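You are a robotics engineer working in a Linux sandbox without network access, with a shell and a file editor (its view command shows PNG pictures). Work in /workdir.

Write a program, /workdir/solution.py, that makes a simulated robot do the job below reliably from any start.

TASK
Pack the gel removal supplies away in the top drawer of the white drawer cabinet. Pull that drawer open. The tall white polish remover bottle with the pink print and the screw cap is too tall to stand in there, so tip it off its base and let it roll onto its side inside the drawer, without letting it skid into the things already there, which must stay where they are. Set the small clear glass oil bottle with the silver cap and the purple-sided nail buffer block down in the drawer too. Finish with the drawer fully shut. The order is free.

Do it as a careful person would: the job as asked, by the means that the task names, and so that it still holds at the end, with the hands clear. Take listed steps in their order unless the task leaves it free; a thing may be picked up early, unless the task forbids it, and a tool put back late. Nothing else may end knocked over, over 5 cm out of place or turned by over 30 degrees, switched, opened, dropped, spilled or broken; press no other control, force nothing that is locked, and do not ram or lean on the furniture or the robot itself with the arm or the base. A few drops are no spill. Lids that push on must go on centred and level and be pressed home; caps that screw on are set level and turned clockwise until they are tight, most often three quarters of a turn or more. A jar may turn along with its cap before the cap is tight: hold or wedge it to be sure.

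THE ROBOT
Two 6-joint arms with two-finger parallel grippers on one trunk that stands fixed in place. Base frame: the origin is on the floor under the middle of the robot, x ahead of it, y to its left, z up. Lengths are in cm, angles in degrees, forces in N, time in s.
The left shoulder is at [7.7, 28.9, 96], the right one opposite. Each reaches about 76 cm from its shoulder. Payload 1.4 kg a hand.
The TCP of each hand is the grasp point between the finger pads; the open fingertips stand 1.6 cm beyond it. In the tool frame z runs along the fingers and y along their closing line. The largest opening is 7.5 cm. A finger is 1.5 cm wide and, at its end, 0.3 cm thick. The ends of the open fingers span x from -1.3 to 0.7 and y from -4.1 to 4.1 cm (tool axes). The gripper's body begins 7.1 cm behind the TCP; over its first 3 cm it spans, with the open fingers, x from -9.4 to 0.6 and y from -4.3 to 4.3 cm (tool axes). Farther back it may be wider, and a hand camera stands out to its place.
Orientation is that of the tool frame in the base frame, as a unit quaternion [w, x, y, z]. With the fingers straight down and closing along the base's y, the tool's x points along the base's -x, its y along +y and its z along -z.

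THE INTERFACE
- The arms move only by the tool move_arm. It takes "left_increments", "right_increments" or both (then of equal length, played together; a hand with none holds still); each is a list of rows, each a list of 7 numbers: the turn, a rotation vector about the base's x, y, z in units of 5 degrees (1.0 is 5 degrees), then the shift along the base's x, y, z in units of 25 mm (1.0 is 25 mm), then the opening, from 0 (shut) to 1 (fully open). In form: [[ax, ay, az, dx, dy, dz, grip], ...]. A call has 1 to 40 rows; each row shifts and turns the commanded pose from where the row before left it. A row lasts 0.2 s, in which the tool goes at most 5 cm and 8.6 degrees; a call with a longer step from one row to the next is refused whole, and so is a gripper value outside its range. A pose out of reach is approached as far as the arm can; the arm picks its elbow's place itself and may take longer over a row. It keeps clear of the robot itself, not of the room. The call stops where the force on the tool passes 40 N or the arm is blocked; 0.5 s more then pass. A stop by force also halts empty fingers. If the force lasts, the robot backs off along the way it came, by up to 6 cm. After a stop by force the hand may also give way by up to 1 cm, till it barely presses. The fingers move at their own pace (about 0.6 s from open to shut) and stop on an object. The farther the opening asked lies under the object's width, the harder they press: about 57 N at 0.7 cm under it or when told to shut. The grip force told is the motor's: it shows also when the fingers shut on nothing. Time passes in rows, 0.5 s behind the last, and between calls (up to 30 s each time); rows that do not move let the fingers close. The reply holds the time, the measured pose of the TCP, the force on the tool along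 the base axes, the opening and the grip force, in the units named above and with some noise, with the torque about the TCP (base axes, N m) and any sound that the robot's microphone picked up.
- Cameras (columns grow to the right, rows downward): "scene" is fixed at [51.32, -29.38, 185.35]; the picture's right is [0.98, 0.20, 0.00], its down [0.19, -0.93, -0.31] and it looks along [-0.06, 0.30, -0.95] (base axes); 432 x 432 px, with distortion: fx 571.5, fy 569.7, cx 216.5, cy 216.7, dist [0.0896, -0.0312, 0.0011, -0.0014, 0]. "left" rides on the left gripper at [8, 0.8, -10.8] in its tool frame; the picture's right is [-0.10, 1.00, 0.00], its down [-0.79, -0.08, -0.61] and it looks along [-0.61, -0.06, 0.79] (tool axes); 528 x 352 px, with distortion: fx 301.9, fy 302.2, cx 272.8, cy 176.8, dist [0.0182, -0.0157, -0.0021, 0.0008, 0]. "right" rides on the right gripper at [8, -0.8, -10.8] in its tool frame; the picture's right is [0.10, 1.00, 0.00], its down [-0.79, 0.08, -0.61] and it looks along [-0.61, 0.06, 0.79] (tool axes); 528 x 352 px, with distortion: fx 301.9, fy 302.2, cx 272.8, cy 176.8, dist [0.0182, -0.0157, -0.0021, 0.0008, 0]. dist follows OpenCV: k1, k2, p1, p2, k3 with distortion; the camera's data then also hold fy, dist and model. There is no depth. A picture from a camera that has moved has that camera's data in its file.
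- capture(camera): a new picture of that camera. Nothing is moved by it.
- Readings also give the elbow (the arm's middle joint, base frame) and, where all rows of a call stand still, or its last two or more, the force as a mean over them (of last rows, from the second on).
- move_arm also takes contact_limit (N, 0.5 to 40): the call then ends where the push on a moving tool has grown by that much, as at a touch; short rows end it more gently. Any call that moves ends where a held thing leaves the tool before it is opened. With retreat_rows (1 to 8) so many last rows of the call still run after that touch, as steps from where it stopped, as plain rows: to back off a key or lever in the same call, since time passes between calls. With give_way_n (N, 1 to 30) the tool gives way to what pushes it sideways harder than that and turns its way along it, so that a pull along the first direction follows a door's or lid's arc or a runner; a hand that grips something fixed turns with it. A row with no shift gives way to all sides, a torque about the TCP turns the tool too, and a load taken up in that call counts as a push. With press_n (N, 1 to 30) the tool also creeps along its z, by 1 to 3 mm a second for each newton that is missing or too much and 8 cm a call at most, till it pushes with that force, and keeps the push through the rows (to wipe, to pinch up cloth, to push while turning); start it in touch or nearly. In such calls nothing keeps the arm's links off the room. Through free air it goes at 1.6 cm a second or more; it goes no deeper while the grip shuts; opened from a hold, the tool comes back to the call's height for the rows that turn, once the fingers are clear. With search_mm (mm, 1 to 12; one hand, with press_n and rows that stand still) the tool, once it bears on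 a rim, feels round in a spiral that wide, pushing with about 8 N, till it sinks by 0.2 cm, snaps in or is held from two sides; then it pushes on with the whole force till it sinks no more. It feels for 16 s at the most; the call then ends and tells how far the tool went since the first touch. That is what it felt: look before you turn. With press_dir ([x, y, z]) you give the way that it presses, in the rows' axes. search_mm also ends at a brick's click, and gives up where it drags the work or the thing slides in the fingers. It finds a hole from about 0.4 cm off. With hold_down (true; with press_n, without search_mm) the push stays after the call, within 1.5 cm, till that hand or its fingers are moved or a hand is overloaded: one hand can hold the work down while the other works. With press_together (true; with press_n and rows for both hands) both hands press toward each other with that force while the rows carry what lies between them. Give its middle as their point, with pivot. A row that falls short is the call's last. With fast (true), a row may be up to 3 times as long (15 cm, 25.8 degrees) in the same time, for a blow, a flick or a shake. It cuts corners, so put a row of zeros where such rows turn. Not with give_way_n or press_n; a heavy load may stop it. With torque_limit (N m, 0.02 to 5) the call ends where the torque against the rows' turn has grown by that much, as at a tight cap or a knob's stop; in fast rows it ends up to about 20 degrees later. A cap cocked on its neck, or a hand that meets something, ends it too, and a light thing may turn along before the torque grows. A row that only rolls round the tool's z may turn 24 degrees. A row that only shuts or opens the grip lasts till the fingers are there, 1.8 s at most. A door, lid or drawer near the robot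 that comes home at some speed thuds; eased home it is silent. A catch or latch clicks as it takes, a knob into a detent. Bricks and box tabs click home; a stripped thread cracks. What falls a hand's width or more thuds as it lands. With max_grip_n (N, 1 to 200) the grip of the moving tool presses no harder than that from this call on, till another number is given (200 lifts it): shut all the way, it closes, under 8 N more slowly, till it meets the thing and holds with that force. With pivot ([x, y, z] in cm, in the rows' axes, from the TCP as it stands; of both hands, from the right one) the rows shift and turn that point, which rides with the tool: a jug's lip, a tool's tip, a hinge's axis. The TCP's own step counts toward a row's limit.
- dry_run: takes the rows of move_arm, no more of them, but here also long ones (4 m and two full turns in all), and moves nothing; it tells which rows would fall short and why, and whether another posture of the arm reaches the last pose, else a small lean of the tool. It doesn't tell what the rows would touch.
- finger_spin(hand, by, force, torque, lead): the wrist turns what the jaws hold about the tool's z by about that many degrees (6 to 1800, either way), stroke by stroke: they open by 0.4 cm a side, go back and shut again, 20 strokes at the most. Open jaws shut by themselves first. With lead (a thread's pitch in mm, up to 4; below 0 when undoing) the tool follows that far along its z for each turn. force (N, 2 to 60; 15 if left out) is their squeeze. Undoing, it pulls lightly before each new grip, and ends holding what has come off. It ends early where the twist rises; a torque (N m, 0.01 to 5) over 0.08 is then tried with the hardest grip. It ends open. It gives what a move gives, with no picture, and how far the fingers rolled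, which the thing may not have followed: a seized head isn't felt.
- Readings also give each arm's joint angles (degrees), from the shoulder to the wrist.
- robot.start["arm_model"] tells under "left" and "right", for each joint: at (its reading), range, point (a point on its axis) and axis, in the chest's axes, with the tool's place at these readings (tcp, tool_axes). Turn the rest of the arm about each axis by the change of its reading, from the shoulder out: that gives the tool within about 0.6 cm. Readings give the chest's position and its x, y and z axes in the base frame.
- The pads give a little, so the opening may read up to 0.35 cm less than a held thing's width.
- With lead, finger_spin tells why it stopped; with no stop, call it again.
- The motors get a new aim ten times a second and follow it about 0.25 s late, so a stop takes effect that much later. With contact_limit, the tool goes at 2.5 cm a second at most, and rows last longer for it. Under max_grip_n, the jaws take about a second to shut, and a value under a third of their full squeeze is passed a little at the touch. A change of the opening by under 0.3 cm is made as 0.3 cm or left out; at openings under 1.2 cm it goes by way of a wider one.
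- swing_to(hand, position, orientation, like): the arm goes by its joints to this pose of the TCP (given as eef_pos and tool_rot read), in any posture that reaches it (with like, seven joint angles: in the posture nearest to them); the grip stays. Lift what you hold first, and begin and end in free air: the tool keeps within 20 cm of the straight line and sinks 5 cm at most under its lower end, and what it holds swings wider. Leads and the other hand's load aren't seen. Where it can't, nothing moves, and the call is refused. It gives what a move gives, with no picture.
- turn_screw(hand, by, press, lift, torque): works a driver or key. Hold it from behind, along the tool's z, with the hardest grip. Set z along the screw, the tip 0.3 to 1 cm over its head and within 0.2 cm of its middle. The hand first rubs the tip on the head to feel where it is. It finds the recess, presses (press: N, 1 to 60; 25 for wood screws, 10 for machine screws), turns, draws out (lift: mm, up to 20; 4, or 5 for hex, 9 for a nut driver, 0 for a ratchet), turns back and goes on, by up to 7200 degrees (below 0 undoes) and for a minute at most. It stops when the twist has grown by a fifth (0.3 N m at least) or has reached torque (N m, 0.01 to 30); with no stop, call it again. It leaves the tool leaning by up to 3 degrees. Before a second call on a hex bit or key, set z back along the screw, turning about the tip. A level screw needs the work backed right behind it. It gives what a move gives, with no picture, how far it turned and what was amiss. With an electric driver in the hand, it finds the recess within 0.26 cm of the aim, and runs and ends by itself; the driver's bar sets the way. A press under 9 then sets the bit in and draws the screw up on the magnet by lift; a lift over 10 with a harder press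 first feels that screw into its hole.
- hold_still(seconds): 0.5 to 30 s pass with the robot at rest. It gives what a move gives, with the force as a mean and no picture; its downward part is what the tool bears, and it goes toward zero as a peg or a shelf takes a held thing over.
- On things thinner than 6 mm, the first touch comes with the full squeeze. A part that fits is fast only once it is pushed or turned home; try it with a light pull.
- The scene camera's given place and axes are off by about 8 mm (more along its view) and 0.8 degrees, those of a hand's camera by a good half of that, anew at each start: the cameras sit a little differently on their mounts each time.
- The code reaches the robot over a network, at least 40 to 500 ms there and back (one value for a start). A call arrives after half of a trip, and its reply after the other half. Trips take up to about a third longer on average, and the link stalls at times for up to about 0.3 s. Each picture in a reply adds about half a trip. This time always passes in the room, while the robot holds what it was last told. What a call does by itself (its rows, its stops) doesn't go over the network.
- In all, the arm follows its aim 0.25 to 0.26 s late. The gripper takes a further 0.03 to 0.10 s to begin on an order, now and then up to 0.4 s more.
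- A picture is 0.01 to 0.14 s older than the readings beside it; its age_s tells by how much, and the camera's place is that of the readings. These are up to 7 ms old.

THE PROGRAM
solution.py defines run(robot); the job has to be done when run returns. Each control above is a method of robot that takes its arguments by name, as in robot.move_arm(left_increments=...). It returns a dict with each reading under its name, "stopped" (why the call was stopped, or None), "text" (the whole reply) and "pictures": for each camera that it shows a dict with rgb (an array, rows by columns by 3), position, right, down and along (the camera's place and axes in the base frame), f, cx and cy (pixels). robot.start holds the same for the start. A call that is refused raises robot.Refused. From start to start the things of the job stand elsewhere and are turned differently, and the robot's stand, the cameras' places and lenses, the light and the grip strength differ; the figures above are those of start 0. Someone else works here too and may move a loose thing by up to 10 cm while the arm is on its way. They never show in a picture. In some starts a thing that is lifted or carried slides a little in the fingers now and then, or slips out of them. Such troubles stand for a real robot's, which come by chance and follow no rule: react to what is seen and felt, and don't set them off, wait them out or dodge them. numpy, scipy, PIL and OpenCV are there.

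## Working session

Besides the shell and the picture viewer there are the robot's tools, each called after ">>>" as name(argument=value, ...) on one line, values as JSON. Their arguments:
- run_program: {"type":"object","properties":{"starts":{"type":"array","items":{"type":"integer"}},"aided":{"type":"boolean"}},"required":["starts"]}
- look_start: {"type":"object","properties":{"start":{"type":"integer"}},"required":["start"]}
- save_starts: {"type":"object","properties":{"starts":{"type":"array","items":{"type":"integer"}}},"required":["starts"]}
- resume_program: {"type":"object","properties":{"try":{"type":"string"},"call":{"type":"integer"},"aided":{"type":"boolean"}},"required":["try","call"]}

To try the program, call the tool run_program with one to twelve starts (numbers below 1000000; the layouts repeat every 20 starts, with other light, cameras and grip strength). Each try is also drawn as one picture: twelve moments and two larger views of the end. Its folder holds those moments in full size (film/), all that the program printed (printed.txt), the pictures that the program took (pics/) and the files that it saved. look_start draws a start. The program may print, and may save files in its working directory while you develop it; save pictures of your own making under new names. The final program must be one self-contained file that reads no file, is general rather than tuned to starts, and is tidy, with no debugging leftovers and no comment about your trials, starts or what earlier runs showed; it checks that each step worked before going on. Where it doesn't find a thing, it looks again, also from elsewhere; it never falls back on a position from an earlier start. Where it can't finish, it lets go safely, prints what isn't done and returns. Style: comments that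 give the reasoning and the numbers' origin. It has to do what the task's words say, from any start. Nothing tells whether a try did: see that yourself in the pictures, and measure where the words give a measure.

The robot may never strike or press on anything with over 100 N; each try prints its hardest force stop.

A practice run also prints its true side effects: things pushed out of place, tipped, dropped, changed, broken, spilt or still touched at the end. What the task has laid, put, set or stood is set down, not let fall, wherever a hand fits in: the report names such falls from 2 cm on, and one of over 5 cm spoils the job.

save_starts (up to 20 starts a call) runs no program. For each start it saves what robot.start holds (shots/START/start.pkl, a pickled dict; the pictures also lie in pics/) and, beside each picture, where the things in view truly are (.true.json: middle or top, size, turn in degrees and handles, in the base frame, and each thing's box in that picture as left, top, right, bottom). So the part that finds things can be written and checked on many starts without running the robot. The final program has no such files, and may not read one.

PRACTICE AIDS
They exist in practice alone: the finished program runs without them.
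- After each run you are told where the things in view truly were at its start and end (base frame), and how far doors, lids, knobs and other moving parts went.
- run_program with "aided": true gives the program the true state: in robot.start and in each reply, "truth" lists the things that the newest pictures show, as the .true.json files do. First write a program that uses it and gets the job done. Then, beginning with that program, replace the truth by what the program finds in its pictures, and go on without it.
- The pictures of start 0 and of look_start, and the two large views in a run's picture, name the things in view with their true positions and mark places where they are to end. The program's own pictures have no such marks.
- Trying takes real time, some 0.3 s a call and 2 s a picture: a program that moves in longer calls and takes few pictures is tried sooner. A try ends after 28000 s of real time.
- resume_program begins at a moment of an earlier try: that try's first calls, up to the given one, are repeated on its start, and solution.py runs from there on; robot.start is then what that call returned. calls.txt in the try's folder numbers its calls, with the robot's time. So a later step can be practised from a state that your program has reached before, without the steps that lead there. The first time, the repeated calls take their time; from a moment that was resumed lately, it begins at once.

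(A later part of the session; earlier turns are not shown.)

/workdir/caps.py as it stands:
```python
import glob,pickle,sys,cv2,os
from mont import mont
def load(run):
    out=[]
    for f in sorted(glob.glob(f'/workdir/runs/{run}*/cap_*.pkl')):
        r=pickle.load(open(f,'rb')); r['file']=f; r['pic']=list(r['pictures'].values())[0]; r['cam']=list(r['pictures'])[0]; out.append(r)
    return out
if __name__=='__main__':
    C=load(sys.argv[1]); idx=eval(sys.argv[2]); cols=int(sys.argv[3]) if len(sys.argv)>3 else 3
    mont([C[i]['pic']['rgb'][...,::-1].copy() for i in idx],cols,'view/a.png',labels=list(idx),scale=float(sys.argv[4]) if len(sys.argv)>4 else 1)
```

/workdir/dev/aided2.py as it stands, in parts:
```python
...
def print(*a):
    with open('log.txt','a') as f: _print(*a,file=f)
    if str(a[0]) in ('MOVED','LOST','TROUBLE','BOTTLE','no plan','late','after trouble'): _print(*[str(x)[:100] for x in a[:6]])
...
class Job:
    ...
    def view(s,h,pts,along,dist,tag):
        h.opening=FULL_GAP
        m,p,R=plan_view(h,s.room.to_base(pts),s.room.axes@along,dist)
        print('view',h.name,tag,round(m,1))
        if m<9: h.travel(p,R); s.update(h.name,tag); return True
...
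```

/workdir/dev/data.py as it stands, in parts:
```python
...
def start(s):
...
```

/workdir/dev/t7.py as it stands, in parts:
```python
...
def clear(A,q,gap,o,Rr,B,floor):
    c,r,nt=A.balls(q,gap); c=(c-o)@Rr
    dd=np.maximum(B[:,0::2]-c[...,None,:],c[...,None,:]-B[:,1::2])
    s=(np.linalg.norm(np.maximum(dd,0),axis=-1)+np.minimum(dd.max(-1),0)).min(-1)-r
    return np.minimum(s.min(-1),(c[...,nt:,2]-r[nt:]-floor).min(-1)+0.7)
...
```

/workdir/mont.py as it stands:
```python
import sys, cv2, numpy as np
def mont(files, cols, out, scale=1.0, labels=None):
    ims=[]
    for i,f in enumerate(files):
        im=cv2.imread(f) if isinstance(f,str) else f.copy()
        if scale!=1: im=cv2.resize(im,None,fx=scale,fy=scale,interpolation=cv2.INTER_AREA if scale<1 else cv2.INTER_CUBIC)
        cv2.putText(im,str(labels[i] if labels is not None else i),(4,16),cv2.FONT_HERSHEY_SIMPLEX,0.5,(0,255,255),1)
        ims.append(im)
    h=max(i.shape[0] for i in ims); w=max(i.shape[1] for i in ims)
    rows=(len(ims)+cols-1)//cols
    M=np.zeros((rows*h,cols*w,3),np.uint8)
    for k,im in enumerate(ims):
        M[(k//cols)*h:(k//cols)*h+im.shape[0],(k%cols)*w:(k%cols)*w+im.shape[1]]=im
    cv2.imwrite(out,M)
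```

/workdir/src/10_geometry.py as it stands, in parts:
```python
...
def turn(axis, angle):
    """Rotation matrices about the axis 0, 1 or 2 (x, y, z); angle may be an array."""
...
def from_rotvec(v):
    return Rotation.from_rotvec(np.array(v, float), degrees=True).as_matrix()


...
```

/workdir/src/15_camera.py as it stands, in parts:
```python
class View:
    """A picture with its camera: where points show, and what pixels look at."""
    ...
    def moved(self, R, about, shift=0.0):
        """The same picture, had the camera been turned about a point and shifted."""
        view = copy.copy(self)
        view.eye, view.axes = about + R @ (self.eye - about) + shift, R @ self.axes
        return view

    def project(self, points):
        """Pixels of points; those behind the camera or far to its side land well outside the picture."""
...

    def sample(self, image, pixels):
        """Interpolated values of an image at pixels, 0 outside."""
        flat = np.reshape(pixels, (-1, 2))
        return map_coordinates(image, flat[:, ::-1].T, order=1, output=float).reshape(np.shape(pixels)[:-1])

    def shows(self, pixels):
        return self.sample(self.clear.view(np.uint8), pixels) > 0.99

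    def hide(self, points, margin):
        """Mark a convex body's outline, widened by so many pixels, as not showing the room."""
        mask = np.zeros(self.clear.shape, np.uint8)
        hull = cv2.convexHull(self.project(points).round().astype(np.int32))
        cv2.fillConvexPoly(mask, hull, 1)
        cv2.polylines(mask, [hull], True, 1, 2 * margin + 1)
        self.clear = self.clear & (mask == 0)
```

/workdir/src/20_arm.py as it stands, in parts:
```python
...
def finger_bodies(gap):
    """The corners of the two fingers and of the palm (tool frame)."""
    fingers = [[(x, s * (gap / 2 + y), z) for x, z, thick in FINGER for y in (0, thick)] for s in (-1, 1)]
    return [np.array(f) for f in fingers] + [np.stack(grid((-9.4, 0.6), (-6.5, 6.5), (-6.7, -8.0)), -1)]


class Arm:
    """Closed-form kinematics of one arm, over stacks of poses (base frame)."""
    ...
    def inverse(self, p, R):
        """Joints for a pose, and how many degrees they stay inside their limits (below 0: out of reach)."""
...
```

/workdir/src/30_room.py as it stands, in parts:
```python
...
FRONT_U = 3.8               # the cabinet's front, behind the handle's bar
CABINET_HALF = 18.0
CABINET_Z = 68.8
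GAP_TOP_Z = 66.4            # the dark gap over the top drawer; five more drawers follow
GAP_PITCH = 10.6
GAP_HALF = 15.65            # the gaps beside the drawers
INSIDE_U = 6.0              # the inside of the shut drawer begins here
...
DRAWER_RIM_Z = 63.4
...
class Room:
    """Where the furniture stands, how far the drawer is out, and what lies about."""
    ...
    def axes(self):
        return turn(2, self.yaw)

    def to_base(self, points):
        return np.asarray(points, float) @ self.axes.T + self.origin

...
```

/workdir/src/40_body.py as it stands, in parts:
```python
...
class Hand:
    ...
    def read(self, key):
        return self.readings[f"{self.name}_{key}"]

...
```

View /workdir/view/a.png

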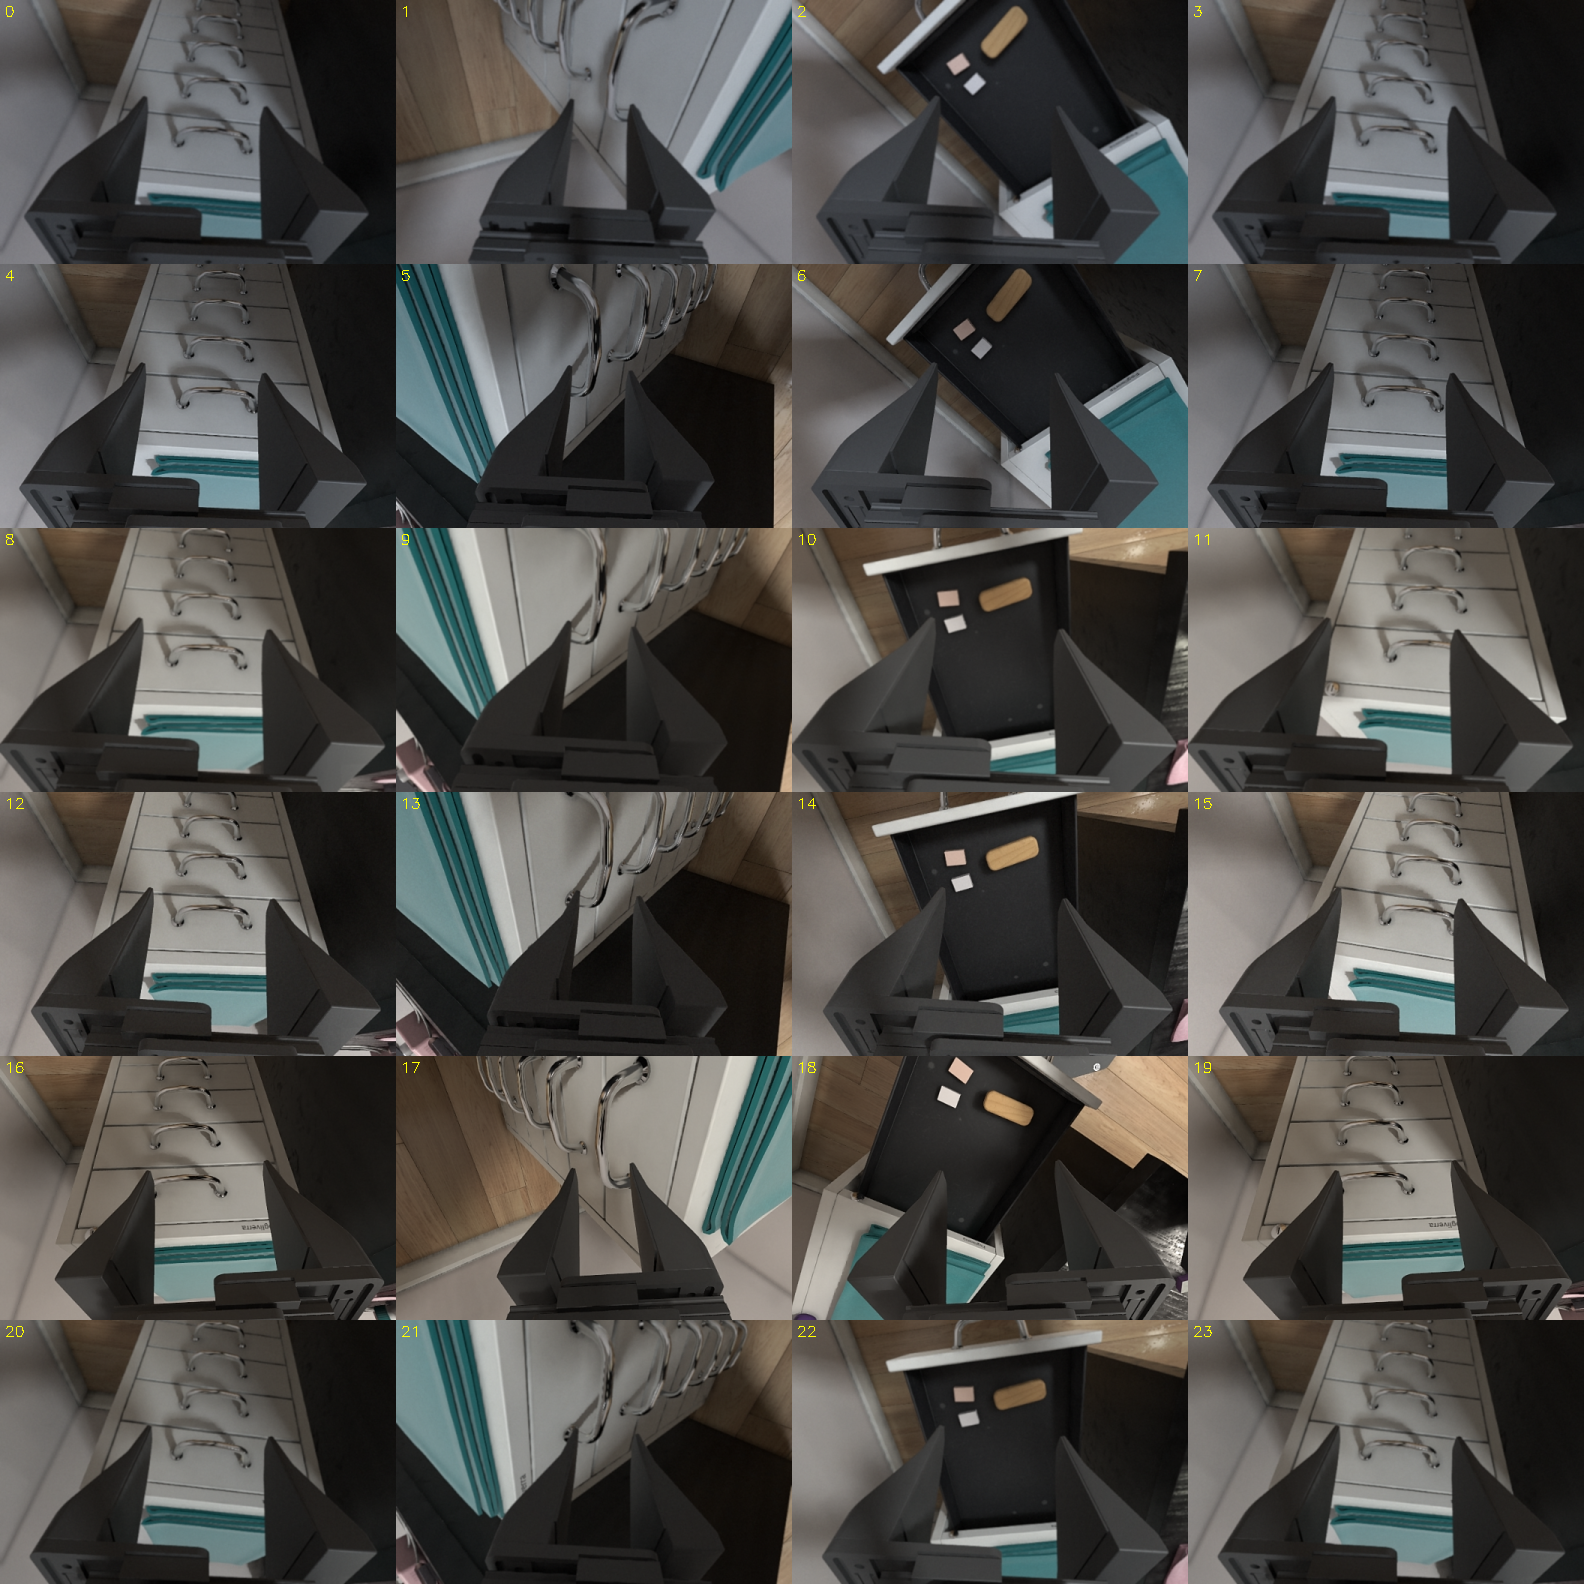

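```bash
cd /workdir && python3 - <<'EOF'
s=open('src/15_camera.py').read()
a=s.index('    def sample('); b=s.index('    def hide(')
s=s[:a]+'''    def sample(self, image, pixels):
        """Interpolated values of an image at pixels, 0 outside."""
        pixels = np.asarray(pixels, np.float32)
        if not pixels.size:
            return np.zeros(pixels.shape[:-1] + image.shape[2:], image.dtype)
        values = cv2.remap(image, pixels.reshape(len(pixels), -1, 2), None, cv2.INTER_LINEAR)
        return values.reshape(pixels.shape[:-1] + image.shape[2:])

    def shows(self, pixels):
        return self.sample(self.clear.astype(np.float32), pixels) > 0.99

'''+s[b:]
open('src/15_camera.py','w').write(s)
EOF
cat > src/50_fit.py <<'EOF'
# --------------------------------------------------------------------------
# Seeing.  Everything is found by fitting a model's outline to the edges of
# a picture, which works under any brightness and colour cast.
# --------------------------------------------------------------------------


def blurred(image, sigma):
    return cv2.GaussianBlur(image, (0, 0), sigma)


class Edges:
    """How clearly a picture has an edge of a given direction at a place: from -1 (across) to 1 (along)."""

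    def __init__(self, view):
        self.view = view
        rgb = blurred(view.rgb.astype(np.float32), 0.8)
        gy, gx = np.gradient(rgb, axis=(0, 1))
        xx, yy, xy = (gx * gx).sum(-1), (gy * gy).sum(-1), (gx * gy).sum(-1)
        # Contrast counts only up to a little over the grain, so that faint edges weigh as much as harsh ones.
        faint = 3 * np.median(xx + yy) + (0.02 * rgb.mean(-1)) ** 2 + 0.5
        self.field = np.stack([yy - xx, -2 * xy], -1) * (view.clear / (xx + yy + faint))[..., None]
        self.levels = {}

    def along(self, pixels, tangents, blur):
        if blur not in self.levels:
            self.levels[blur] = blurred(self.field.astype(np.float32), blur) * max(1.0, blur / 1.5)
        a, b = np.moveaxis(self.view.sample(self.levels[blur], pixels), -1, 0)
        x, y = np.moveaxis(tangents, -1, 0)
        return (a * (x * x - y * y) + b * 2 * x * y) / (x * x + y * y + 1e-12)

    def match(self, lines, blur, count=12):
        """The answers at count points on each line; lines is a stack of (line, end, xyz)."""
        share = ((np.arange(count) + 0.5) / count)[:, None]
        pixels = self.view.project(lines[..., :1, :] + share * (lines[..., 1:, :] - lines[..., :1, :]))
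        return self.along(pixels, np.gradient(pixels, axis=-2), blur)


def evolve(score, spread, blurs, first=1500):
    """The offsets x that give the best score(x, blur), by differential evolution from blurred to sharp.

    The offsets are expected within about spread; larger ones have to fit a little better to win.
    """
    rng = np.random.default_rng(0)
    spread = np.array(spread, float)
    x = rng.normal(size=(first, len(spread)))
    x[0] = 0
    for blur in np.repeat(blurs, 4):
        value = score(x * spread, blur)
        order = np.argsort(0.004 * (x * x).sum(1) - value)[:24]
        elite, best = x[order], value[order[0]]
        a, b, c = elite[rng.integers(0, 24, (3, 200))]
        x = np.concatenate([elite, a + 0.6 * (b - c) + 0.01 * blur * rng.normal(size=a.shape)])
    return elite[0] * spread, best


def loop(*corners):
    return [(a, b) for a, b in zip(corners, corners[1:] + corners[:1])]


def cabinet_lines(is_open):
    """The edges that show on the cabinet (room frame), and which of them go out with the drawer."""
    top = [(FRONT_U, v, CABINET_Z) for v in (-CABINET_HALF, CABINET_HALF)]
    fixed = [tuple(top)] + [(p, np.add(p, (20, 0, 0))) for p in top]
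    if is_open:
        front = loop(*[(u, v, GAP_TOP_Z - 0.1) for u, v in ((FRONT_U, -15.5), (FRONT_U, 15.5), (5.6, 15.5), (5.6, -15.5))])
        moving = front + front[::2] + [((INSIDE_U, v, DRAWER_RIM_Z), (30, v, DRAWER_RIM_Z)) for v in (-14.4, 14.4)]
        fixed += [tuple(top), ((FRONT_U, -GAP_HALF, GAP_TOP_Z), (FRONT_U, GAP_HALF, GAP_TOP_Z))]
        return np.array(fixed + moving, float), np.arange(len(fixed + moving)) >= len(fixed)
    heights = GAP_TOP_Z - GAP_PITCH * np.arange(5)
    fixed += [((FRONT_U, -GAP_HALF, z), (FRONT_U, GAP_HALF, z)) for z in heights]
    fixed += [((FRONT_U, v, z), (FRONT_U, v, z - 2 * GAP_PITCH)) for z in heights[:4:2]
              for v in (-CABINET_HALF, -GAP_HALF, GAP_HALF, CABINET_HALF)]
    return np.array(fixed, float), np.zeros(len(fixed), bool)


def fit_cabinet(view, room, tcp, turn_spread, shift_spread, pull_spread=0.0):
    """How the cabinet shows against where it is thought to be.

    Returns the turn about the TCP and the shift that put the camera right, the drawer's
    further pull, and the mean answer of the edges in view (near 1 if all are there).
    """
    lines, moving = cabinet_lines(room.pull > 5)
    out = -room.axes[:, 0] * moving[:, None, None]
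    lines = room.to_base(lines) + room.pull * out
    edges = Edges(view)

    def placed(x):
        # Moving the camera one way is the same as moving the room the other.
        room_lines = lines + x[:, 6, None, None, None] * out - tcp - x[:, None, None, 3:6]
        return room_lines @ from_rotvec(x[:, :3])[:, None] + tcp

    spread = np.r_[np.broadcast_to(turn_spread, 3), np.broadcast_to(shift_spread, 3), pull_spread]
    x, _ = evolve(lambda x, blur: edges.match(placed(x), blur).mean((1, 2)) * 1.5, spread, (6, 4, 3, 2, 1.5, 1.2), 3000)
    best = placed(x[None])
    seen = view.shows(view.project(np.linspace(best[:, :, 0], best[:, :, 1], 25)[1::2]))
    return x[:3], x[3:6], x[6], edges.match(best, 1.2).sum() / max(seen.sum(), 40)
EOF
cat > dev/vis.py <<'EOF'
import sys,time,glob,pickle,os; sys.path[:0]=['dev','.']
exec(''.join(open(f).read() for f in sorted(glob.glob('src/[1-6]*.py'))))
from caps import load
from mont import mont
np.set_printoptions(precision=2,suppress=True,linewidth=200)
RUNS=sorted(os.path.basename(d) for d in glob.glob('runs/0*') if os.path.exists(d+'/cap_01_scene_parked.pkl'))
def L(run):
    C=[]
    for f in sorted(glob.glob(f'runs/{run}/cap_*.pkl')):
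        r=pickle.load(open(f,'rb')); r['pic']=list(r['pictures'].values())[0]; r['cam']=list(r['pictures'])[0]; r['run']=run; C.append(r)
    return C
def pose(c):
    w,x,y,z=c[c['cam']+'_tool_rot']; return np.array(c[c['cam']+'_eef_pos']),Rotation.from_quat([x,y,z,w]).as_matrix()
def hview(c,mask=True):
    v=View(c['pic']); p,R=pose(c)
    if mask:
        for b in finger_bodies(c[c['cam']+'_finger_gap']): v.hide(p+b@R.T,10)
    return v
def draw(im,view,lines,col=(0,0,255)):
    for a,b in np.reshape(lines,(-1,2,3)):
        cv2.polylines(im,[(view.project(np.linspace(a,b,12))*16).astype(np.int32)],False,col,1,cv2.LINE_AA,4)
    return im
def bgr(v): return v.rgb[...,::-1].copy()
def tr(c,name): return next((t for t in c['truth'] if t['name']==name),None)
EOF
cat > dev/v1.py <<'EOF'
from vis import *
rng=np.random.default_rng(1); ims=[]
for run in RUNS:
    for c in L(run):
        if c['tag']!='cab': continue
        o,yaw=c['room']; out=[]; t=time.time()
        for k in range(3):
            e=rng.normal(size=3)*[1.5,1.5,0]*(k>0); room=Room(o+e,yaw); v=hview(c); p,R=pose(c)
            rot,sh,_,q=fit_cabinet(v,room,p,3.0,[2,2,.7]); out.append((rot,sh-e,q))
        print(run,c['cam'][0],*[f'{r} {s} {q:.2f} |' for r,s,q in out],round((time.time()-t)/3,1))
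        ims.append(draw(bgr(v),v.moved(from_rotvec(rot),p,sh),room.to_base(cabinet_lines(False)[0])))
mont(ims[:12],4,'view/a.png',scale=.75)
EOF
python3 dev/v1.py
```

```text
009_start0 l [ 1.47  0.5  -1.98] [ 0.11 -0.06 -0.42] 0.79 | [ 1.56  0.66 -1.96] [ 0.21 -0.13 -0.34] 0.79 | [ 1.58  0.66 -1.87] [ 0.16 -0.17 -0.32] 0.78 | 0.2
009_start0 r [-1.06  1.66  1.72] [ 0.13 -0.81 -0.16] 0.82 | [-1.21  1.54  1.84] [ 0.02 -0.82 -0.2 ] 0.81 | [-1.23  1.38  2.05] [-0.03 -0.94 -0.26] 0.82 | 0.2
011_start0 l [ 1.42  0.62 -2.37] [ 0.11  0.27 -0.3 ] 0.79 | [ 1.46  0.81 -2.16] [ 0.22  0.1  -0.23] 0.79 | [ 1.29  0.72 -3.4 ] [ 0.19  1.02 -0.29] 0.79 | 0.2
011_start0 r [-1.25  1.4   2.12] [-0.01 -0.95 -0.19] 0.82 | [-1.27  1.44  1.73] [-0.03 -0.71 -0.18] 0.82 | [-1.41  1.27  2.24] [-0.1  -0.95 -0.2 ] 0.82 | 0.2
012_start0 l [ 1.42  0.73 -2.86] [ 0.14  0.59 -0.18] 0.79 | [ 1.29  0.65 -2.96] [ 0.06  0.73 -0.19] 0.79 | [ 1.28  0.78 -3.02] [ 0.16  0.79 -0.08] 0.79 | 0.2
012_start0 r [-1.22  1.59  1.69] [ 0.07 -0.72 -0.19] 0.82 | [-1.23  1.5   1.83] [ 0.04 -0.78 -0.23] 0.82 | [-1.15  1.62  1.89] [ 0.11 -0.88 -0.18] 0.82 | 0.2
013_start1 l [-0.68 -1.35  0.41] [-0.62 -0.18  0.63] 0.78 | [-0.75 -1.36  0.35] [-0.64 -0.1   0.61] 0.78 | [-0.66 -1.25  0.58] [-0.64 -0.28  0.69] 0.78 | 0.2
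013_start1 r [-1.68  2.54  0.88] [-0.84 -0.48  0.87] 0.70 | [-1.7   2.42  0.99] [-0.94 -0.54  0.85] 0.70 | [-1.57  2.74  2.05] [-0.57 -1.19  0.33] 0.73 | 0.2
016_start1 l [-0.67 -1.31 -0.03] [-0.6   0.11  0.67] 0.78 | [-0.65 -1.24 -0.03] [-0.57  0.1   0.72] 0.78 | [-0.65 -1.22 -0.05] [-0.53  0.11  0.73] 0.78 | 0.2
016_start1 r [-1.59  2.58  0.75] [-0.68 -0.48  0.95] 0.69 | [-1.55  2.54  0.93] [-0.69 -0.57  0.9 ] 0.70 | [-1.6   2.49  0.92] [-0.73 -0.56  0.93] 0.70 | 0.2
016_start2 l [ 0.99  0.6  -0.15] [0.36 0.86 0.17] 0.71 | [ 0.98  0.56 -0.05] [0.31 0.82 0.17] 0.71 | [ 1.02  0.55 -0.14] [0.31 0.86 0.18] 0.70 | 0.2
016_start2 r [0.11 0.84 0.62] [-0.88 -0.26  1.24] 0.72 | [0.06 1.1  0.49] [-0.77 -0.18  1.3 ] 0.72 | [0.07 1.23 0.44] [-0.69 -0.16  1.34] 0.72 | 0.2
016_start3 l [-1.92 -0.97  3.38] [-0.59  0.3   0.68] 0.77 | [-2.03 -1.03  3.33] [-0.62  0.39  0.67] 0.76 | [-1.88 -1.    3.3 ] [-0.6   0.32  0.66] 0.77 | 0.2
016_start3 r [-0.67  1.51 -2.5 ] [-0.26 -0.6   0.76] 0.77 | [-0.68  1.4  -2.65] [-0.33 -0.52  0.76] 0.77 | [-0.53  1.45 -2.21] [-0.25 -0.81  0.72] 0.76 | 0.2
017_start10 l [-0.33 -1.36  1.52] [-0.93  0.69  0.35] 0.79 | [-0.39 -1.32  1.38] [-0.91  0.78  0.34] 0.79 | [-0.3  -1.36  1.65] [-0.95  0.58  0.32] 0.79 | 0.2
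017_start10 r [-0.7   0.13 -1.39] [-0.3  -0.34  0.94] 0.72 | [-0.69  0.1  -1.33] [-0.31 -0.36  0.91] 0.72 | [-0.71 -0.08 -1.25] [-0.42 -0.39  0.88] 0.72 | 0.2
017_start11 l [-0.13 -0.29 -1.54] [-0.36  0.68  0.24] 0.78 | [-0.1  -0.26 -1.62] [-0.34  0.7   0.28] 0.78 | [-0.14 -0.3  -1.66] [-0.34  0.75  0.24] 0.78 | 0.2
017_start11 r [ 1.75 -0.64 -1.15] [-0.23 -0.4   1.43] 0.77 | [ 1.88 -0.82 -0.78] [-0.26 -0.63  1.26] 0.78 | [ 1.9  -0.69 -0.88] [-0.19 -0.58  1.31] 0.77 | 0.2
017_start4 l [ 0.19 -1.08  1.96] [0.11 0.28 0.54] 0.71 | [ 0.18 -1.08  2.01] [0.12 0.24 0.53] 0.71 | [ 0.18 -0.98  2.05] [0.19 0.21 0.55] 0.71 | 0.2
017_start4 r [ 0.76 -0.74 -1.32] [-0.17 -0.1   0.89] 0.74 | [ 0.68 -0.78 -1.28] [-0.22 -0.05  0.86] 0.74 | [ 0.77 -0.68 -1.25] [-0.17 -0.11  0.95] 0.73 | 0.2
017_start5 l [0.22 1.47 1.92] [-0.44  0.51  0.85] 0.70 | [0.24 1.32 1.91] [-0.52  0.52  0.8 ] 0.70 | [0.2  1.37 1.75] [-0.45  0.64  0.81] 0.70 | 0.2
017_start5 r [2.52 0.37 0.51] [ 0.26 -0.34  0.9 ] 0.76 | [ 2.34  0.61 -0.18] [0.32 0.08 0.98] 0.76 | [2.51 0.6  1.48] [ 0.53 -0.87  0.35] 0.77 | 0.2
017_start6 l [ 0.53 -1.01 -1.05] [0.17 0.17 0.49] 0.72 | [ 0.53 -0.91 -1.12] [0.12 0.24 0.56] 0.72 | [ 0.54 -0.93 -0.98] [0.15 0.14 0.57] 0.73 | 0.2
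017_start6 r [-2.16  1.    0.43] [ 0.22 -0.41  0.48] 0.69 | [-2.16  1.08  0.31] [ 0.21 -0.36  0.55] 0.69 | [-2.13  1.    0.26] [ 0.2  -0.32  0.5 ] 0.69 | 0.2
017_start7 l [3.99 2.05 2.61] [0.5  1.02 0.32] 0.74 | [4.01 2.08 2.62] [0.53 0.99 0.35] 0.74 | [4.   2.13 2.67] [0.52 0.98 0.38] 0.74 | 0.2
017_start7 r [-2.81  0.89 -1.12] [ 0.31 -0.72  0.31] 0.73 | [-2.76  0.9  -1.09] [ 0.33 -0.75  0.32] 0.73 | [-2.8   0.83 -1.11] [ 0.26 -0.71  0.31] 0.73 | 0.2
017_start8 l [0.61 0.98 0.15] [0.19 0.9  0.1 ] 0.71 | [0.56 1.13 0.08] [0.27 0.97 0.15] 0.71 | [0.58 0.88 0.35] [0.16 0.8  0.04] 0.72 | 0.2
017_start8 r [-0.53 -2.87 -0.9 ] [0.25 0.98 0.83] 0.77 | [-0.38 -2.92 -0.55] [0.25 0.74 0.82] 0.77 | [-0.48 -2.97 -0.8 ] [0.2  0.92 0.82] 0.77 | 0.2
017_start9 l [-0.49 -2.46 -0.78] [ 0.27 -0.05  1.23] 0.71 | [-0.39 -2.5  -0.94] [0.25 0.01 1.24] 0.71 | [-0.45 -2.48 -0.79] [ 0.25 -0.04  1.23] 0.71 | 0.2
017_start9 r [ 0.23 -2.67  3.41] [-0.42 -0.2   1.16] 0.78 | [ 0.09 -2.16  2.12] [-0.35  0.53  1.78] 0.77 | [ 0.29 -2.63  3.32] [-0.41 -0.19  1.17] 0.78 | 0.2
018_start10 l [-0.25 -0.92  1.57] [-0.75  0.6   0.6 ] 0.79 | [-0.35 -1.16  1.67] [-0.89  0.6   0.43] 0.79 | [-0.3  -0.99  1.73] [-0.81  0.54  0.54] 0.79 | 0.1
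018_start10 r [-0.77  0.63 -0.83] [-0.08 -0.56  0.49] 0.73 | [-0.86  0.63 -0.77] [-0.06 -0.54  0.47] 0.73 | [-0.72  0.64 -0.8 ] [-0.06 -0.6   0.5 ] 0.73 | 0.1
018_start12 l [-3.12 -0.62  1.99] [-1.41 -0.14  0.42] 0.77 | [-3.11 -0.73  2.14] [-1.45 -0.27  0.37] 0.78 | [-3.04 -0.64  2.06] [-1.4  -0.26  0.4 ] 0.78 | 0.2
018_start12 r [-0.37 -1.73 -0.84] [-0.41  0.32  0.63] 0.77 | [-0.26 -1.68 -0.69] [-0.4   0.19  0.68] 0.76 | [-0.4  -1.66 -0.86] [-0.38  0.34  0.65] 0.77 | 0.2
018_start13 l [3.48 0.91 0.05] [ 0.08  0.64 -0.04] 0.71 | [3.54 0.79 0.07] [ 0.07  0.59 -0.11] 0.71 | [3.49 0.81 0.17] [ 0.07  0.56 -0.08] 0.71 | 0.2
018_start13 r [-2.09 -0.43  0.58] [-0.67 -0.24  0.58] 0.76 | [-2.02 -0.21  0.78] [-0.56 -0.38  0.66] 0.76 | [-2.07 -0.17  0.73] [-0.51 -0.34  0.66] 0.76 | 0.2
018_start14 l [0.89 1.57 0.32] [-0.14  1.21  0.21] 0.69 | [0.85 1.5  0.2 ] [-0.15  1.29  0.18] 0.69 | [0.87 1.64 0.42] [-0.12  1.17  0.24] 0.69 | 0.2
018_start14 r [ 2.81 -2.14 -1.95] [-0.63  0.25  1.04] 0.79 | [ 2.81 -2.07 -1.89] [-0.59  0.22  1.06] 0.79 | [ 2.69 -1.99 -2.31] [-0.57  0.48  1.12] 0.79 | 0.2
018_start15 l [0.74 1.49 5.93] [-0.19  0.2   0.85] 0.79 | [0.75 1.26 5.98] [-0.29  0.16  0.85] 0.79 | [0.81 1.32 6.13] [-0.23  0.08  0.84] 0.79 | 0.2
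018_start16 l [ 0.17  0.71 -0.15] [-0.72  0.45  0.78] 0.72 | [0.21 0.72 0.  ] [-0.75  0.36  0.8 ] 0.72 | [ 0.19  0.79 -0.  ] [-0.67  0.36  0.8 ] 0.72 | 0.2
018_start16 r [-0.81  1.33  2.44] [-0.78 -0.09  0.7 ] 0.77 | [-0.77  1.3   2.34] [-0.79 -0.06  0.68] 0.77 | [-0.93  1.2   2.21] [-0.92  0.08  0.7 ] 0.77 | 0.2
```

```bash
cd /workdir && cat > dev/v2.py <<'EOF'
from vis import *
ims=[]
for run in RUNS[1:]:
    C=L(run); pre=[c for c in C if c['tag']=='prehandle']
    if not pre or not any(c['tag']=='cab' for c in C): continue
    c=pre[0]; cab=[k for k in C if k['tag']=='cab' and k['cam']==c['cam']][0]
    o,yaw=c['room']; room=Room(o,yaw); arm=Arm(pickle.load(open('shots/0/start.pkl','rb')),c['cam'])
    W=lambda p,R:R@turn(2,-arm.inverse(p,R)[0][5])
    p,R=pose(cab); rot,sh,_,q=fit_cabinet(hview(cab),room,p,3.0,[2,2,.7]); skew=rot@W(p,R)
    p,R=pose(c); v=hview(c).moved(from_rotvec(W(p,R)@skew),p)
    rot2,sh2,_,q2=fit_cabinet(v,room,p,1.0,[1,1,.7])
    print(run,sh,'|',rot2,sh2,round(q2,2))
    v2=v.moved(from_rotvec(rot2),p,sh2); im=draw(bgr(v),v2,room.to_base(cabinet_lines(False)[0]))
    ims.append(draw(im,v2,room.to_base([[[0,-3,z],[0,3,z]] for z in (60.7,50.1,39.5)]),(0,255,0)))
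mont(ims[1::2][:9],3,'view/a.png')
EOF
python3 dev/v2.py
```

```text
011_start0 [-0.01 -0.95 -0.19] | [-0.76 -0.15 -0.26] [-0.29 -0.29 -0.04] 0.55
012_start0 [ 0.07 -0.72 -0.19] | [0.12 0.31 0.68] [-0.36 -0.39  0.16] 0.55
013_start1 [-0.84 -0.48  0.87] | [-1.18  0.09  0.75] [-0.5  -0.28 -0.12] 0.55
016_start1 [-0.68 -0.48  0.95] | [-0.04  0.29  0.19] [-0.75  0.43  0.43] 0.55
016_start2 [-0.88 -0.26  1.24] | [-0.29  0.47  1.3 ] [-4.44 -0.33 -0.72] 0.55
016_start3 [-0.26 -0.6   0.76] | [-0.61  1.21 -0.7 ] [0.07 0.35 0.24] 0.53
017_start10 [-0.3  -0.34  0.94] | [ 0.04  0.71 -0.84] [-0.09 -0.21  0.54] 0.55
017_start11 [-0.23 -0.4   1.43] | [0.03 0.8  1.53] [-4.47 -0.09 -0.29] 0.55
017_start4 [-0.17 -0.1   0.89] | [ 0.46 -1.58  0.3 ] [-1.82  0.13  1.26] 0.52
017_start5 [ 0.26 -0.34  0.9 ] | [ 0.58 -0.   -0.65] [-0.95 -0.13  0.45] 0.62
017_start6 [ 0.22 -0.41  0.48] | [0.51 0.72 0.64] [-3.83  0.77 -1.66] 0.55
017_start7 [ 0.31 -0.72  0.31] | [-0.77 -0.13  0.78] [-0.09 -0.89  0.73] 0.59
017_start8 [0.25 0.98 0.83] | [-0.84  0.26  2.03] [-0.14 -0.31  1.02] 0.56
017_start9 [-0.42 -0.2   1.16] | [0.73 0.29 0.8 ] [-0.19  0.01  0.43] 0.6
018_start10 [-0.08 -0.56  0.49] | [ 0.22  0.25 -1.16] [-0.19 -0.14  0.6 ] 0.57
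018_start12 [-0.41  0.32  0.63] | [-1.48  1.36  0.91] [-0.02  0.28 -0.  ] 0.61
018_start13 [-0.67 -0.24  0.58] | [ 0.88 -2.73  0.47] [0.38 1.12 0.48] 0.51
018_start14 [-0.63  0.25  1.04] | [-0.51  1.05  0.51] [ 0.08  0.29 -0.29] 0.64
018_start15 [-0.19  0.2   0.85] | [0.03 0.33 0.76] [ 0.4  -0.26  0.64] 0.59
018_start16 [-0.78 -0.09  0.7 ] | [-0.01  0.26  0.95] [-0.83 -0.11  0.79] 0.49
```

View /workdir/view/a.png

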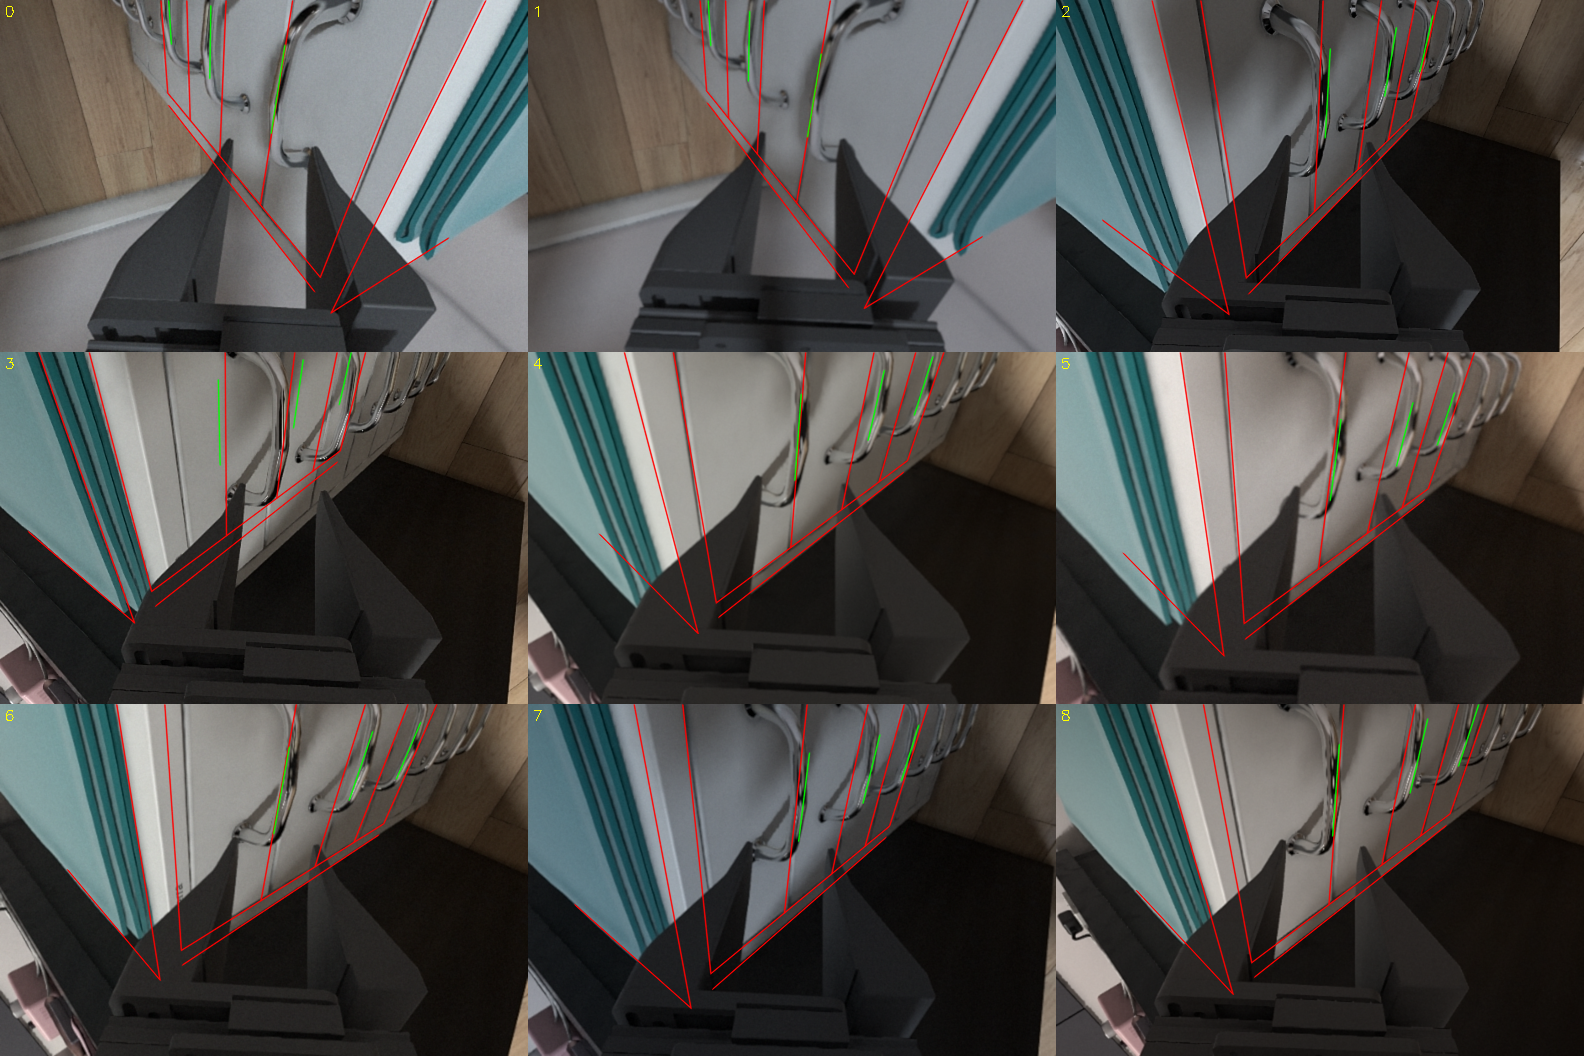

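```bash
cd /workdir && cat > dev/v3.py <<'EOF'
from vis import *
C=L('018_start15'); g=lambda t:[c for c in C if c['tag']==t][0]
D=L('016_start3'); h=lambda t:[c for c in D if c['tag']==t][-1]
f=lambda c:cv2.resize(np.clip(bgr(View(c['pic']))*1.25,0,255).astype(np.uint8),None,fx=1.6,fy=1.6,interpolation=cv2.INTER_CUBIC)
mont([f(g('prehandle')),f(g('drawer')),f(h('cab')),f(h('packed'))],2,'view/a.png')
print([t for t in g('drawer')['truth'] if 'towel' in t['name'] or 'drawer' in t['name']])
EOF
python3 dev/v3.py
```

```text
[{'name': 'top drawer', 'centre': [43.5, 18.1, 58.9], 'handles': [[29.8, 4.3, 60.7]], 'moves': 'slides', 'axis': [-0.71, -0.71, 0.0], 'now': 34.92, 'shut_open': [0.0, 41.5]}, {'name': 'top drawer inside', 'top': [49.6, 24.2, 56.6], 'size': [28.0, 44.2], 'yaw': -45.0}, {'name': 'desk towel', 'centre': [36.3, 55.5, 76.3], 'corners': [[37.2, 63.2, 76.1], [28.6, 56.3, 76.1], [35.7, 47.9, 76.1], [44.1, 54.8, 76.3]], 'top_z': 77.9, 'own_corners': [[28.6, 56.3, 76.1], [28.8, 55.7, 76.3], [29.0, 55.9, 76.5], [29.0, 56.6, 76.6]], 'lies_open': 0.27}]
```

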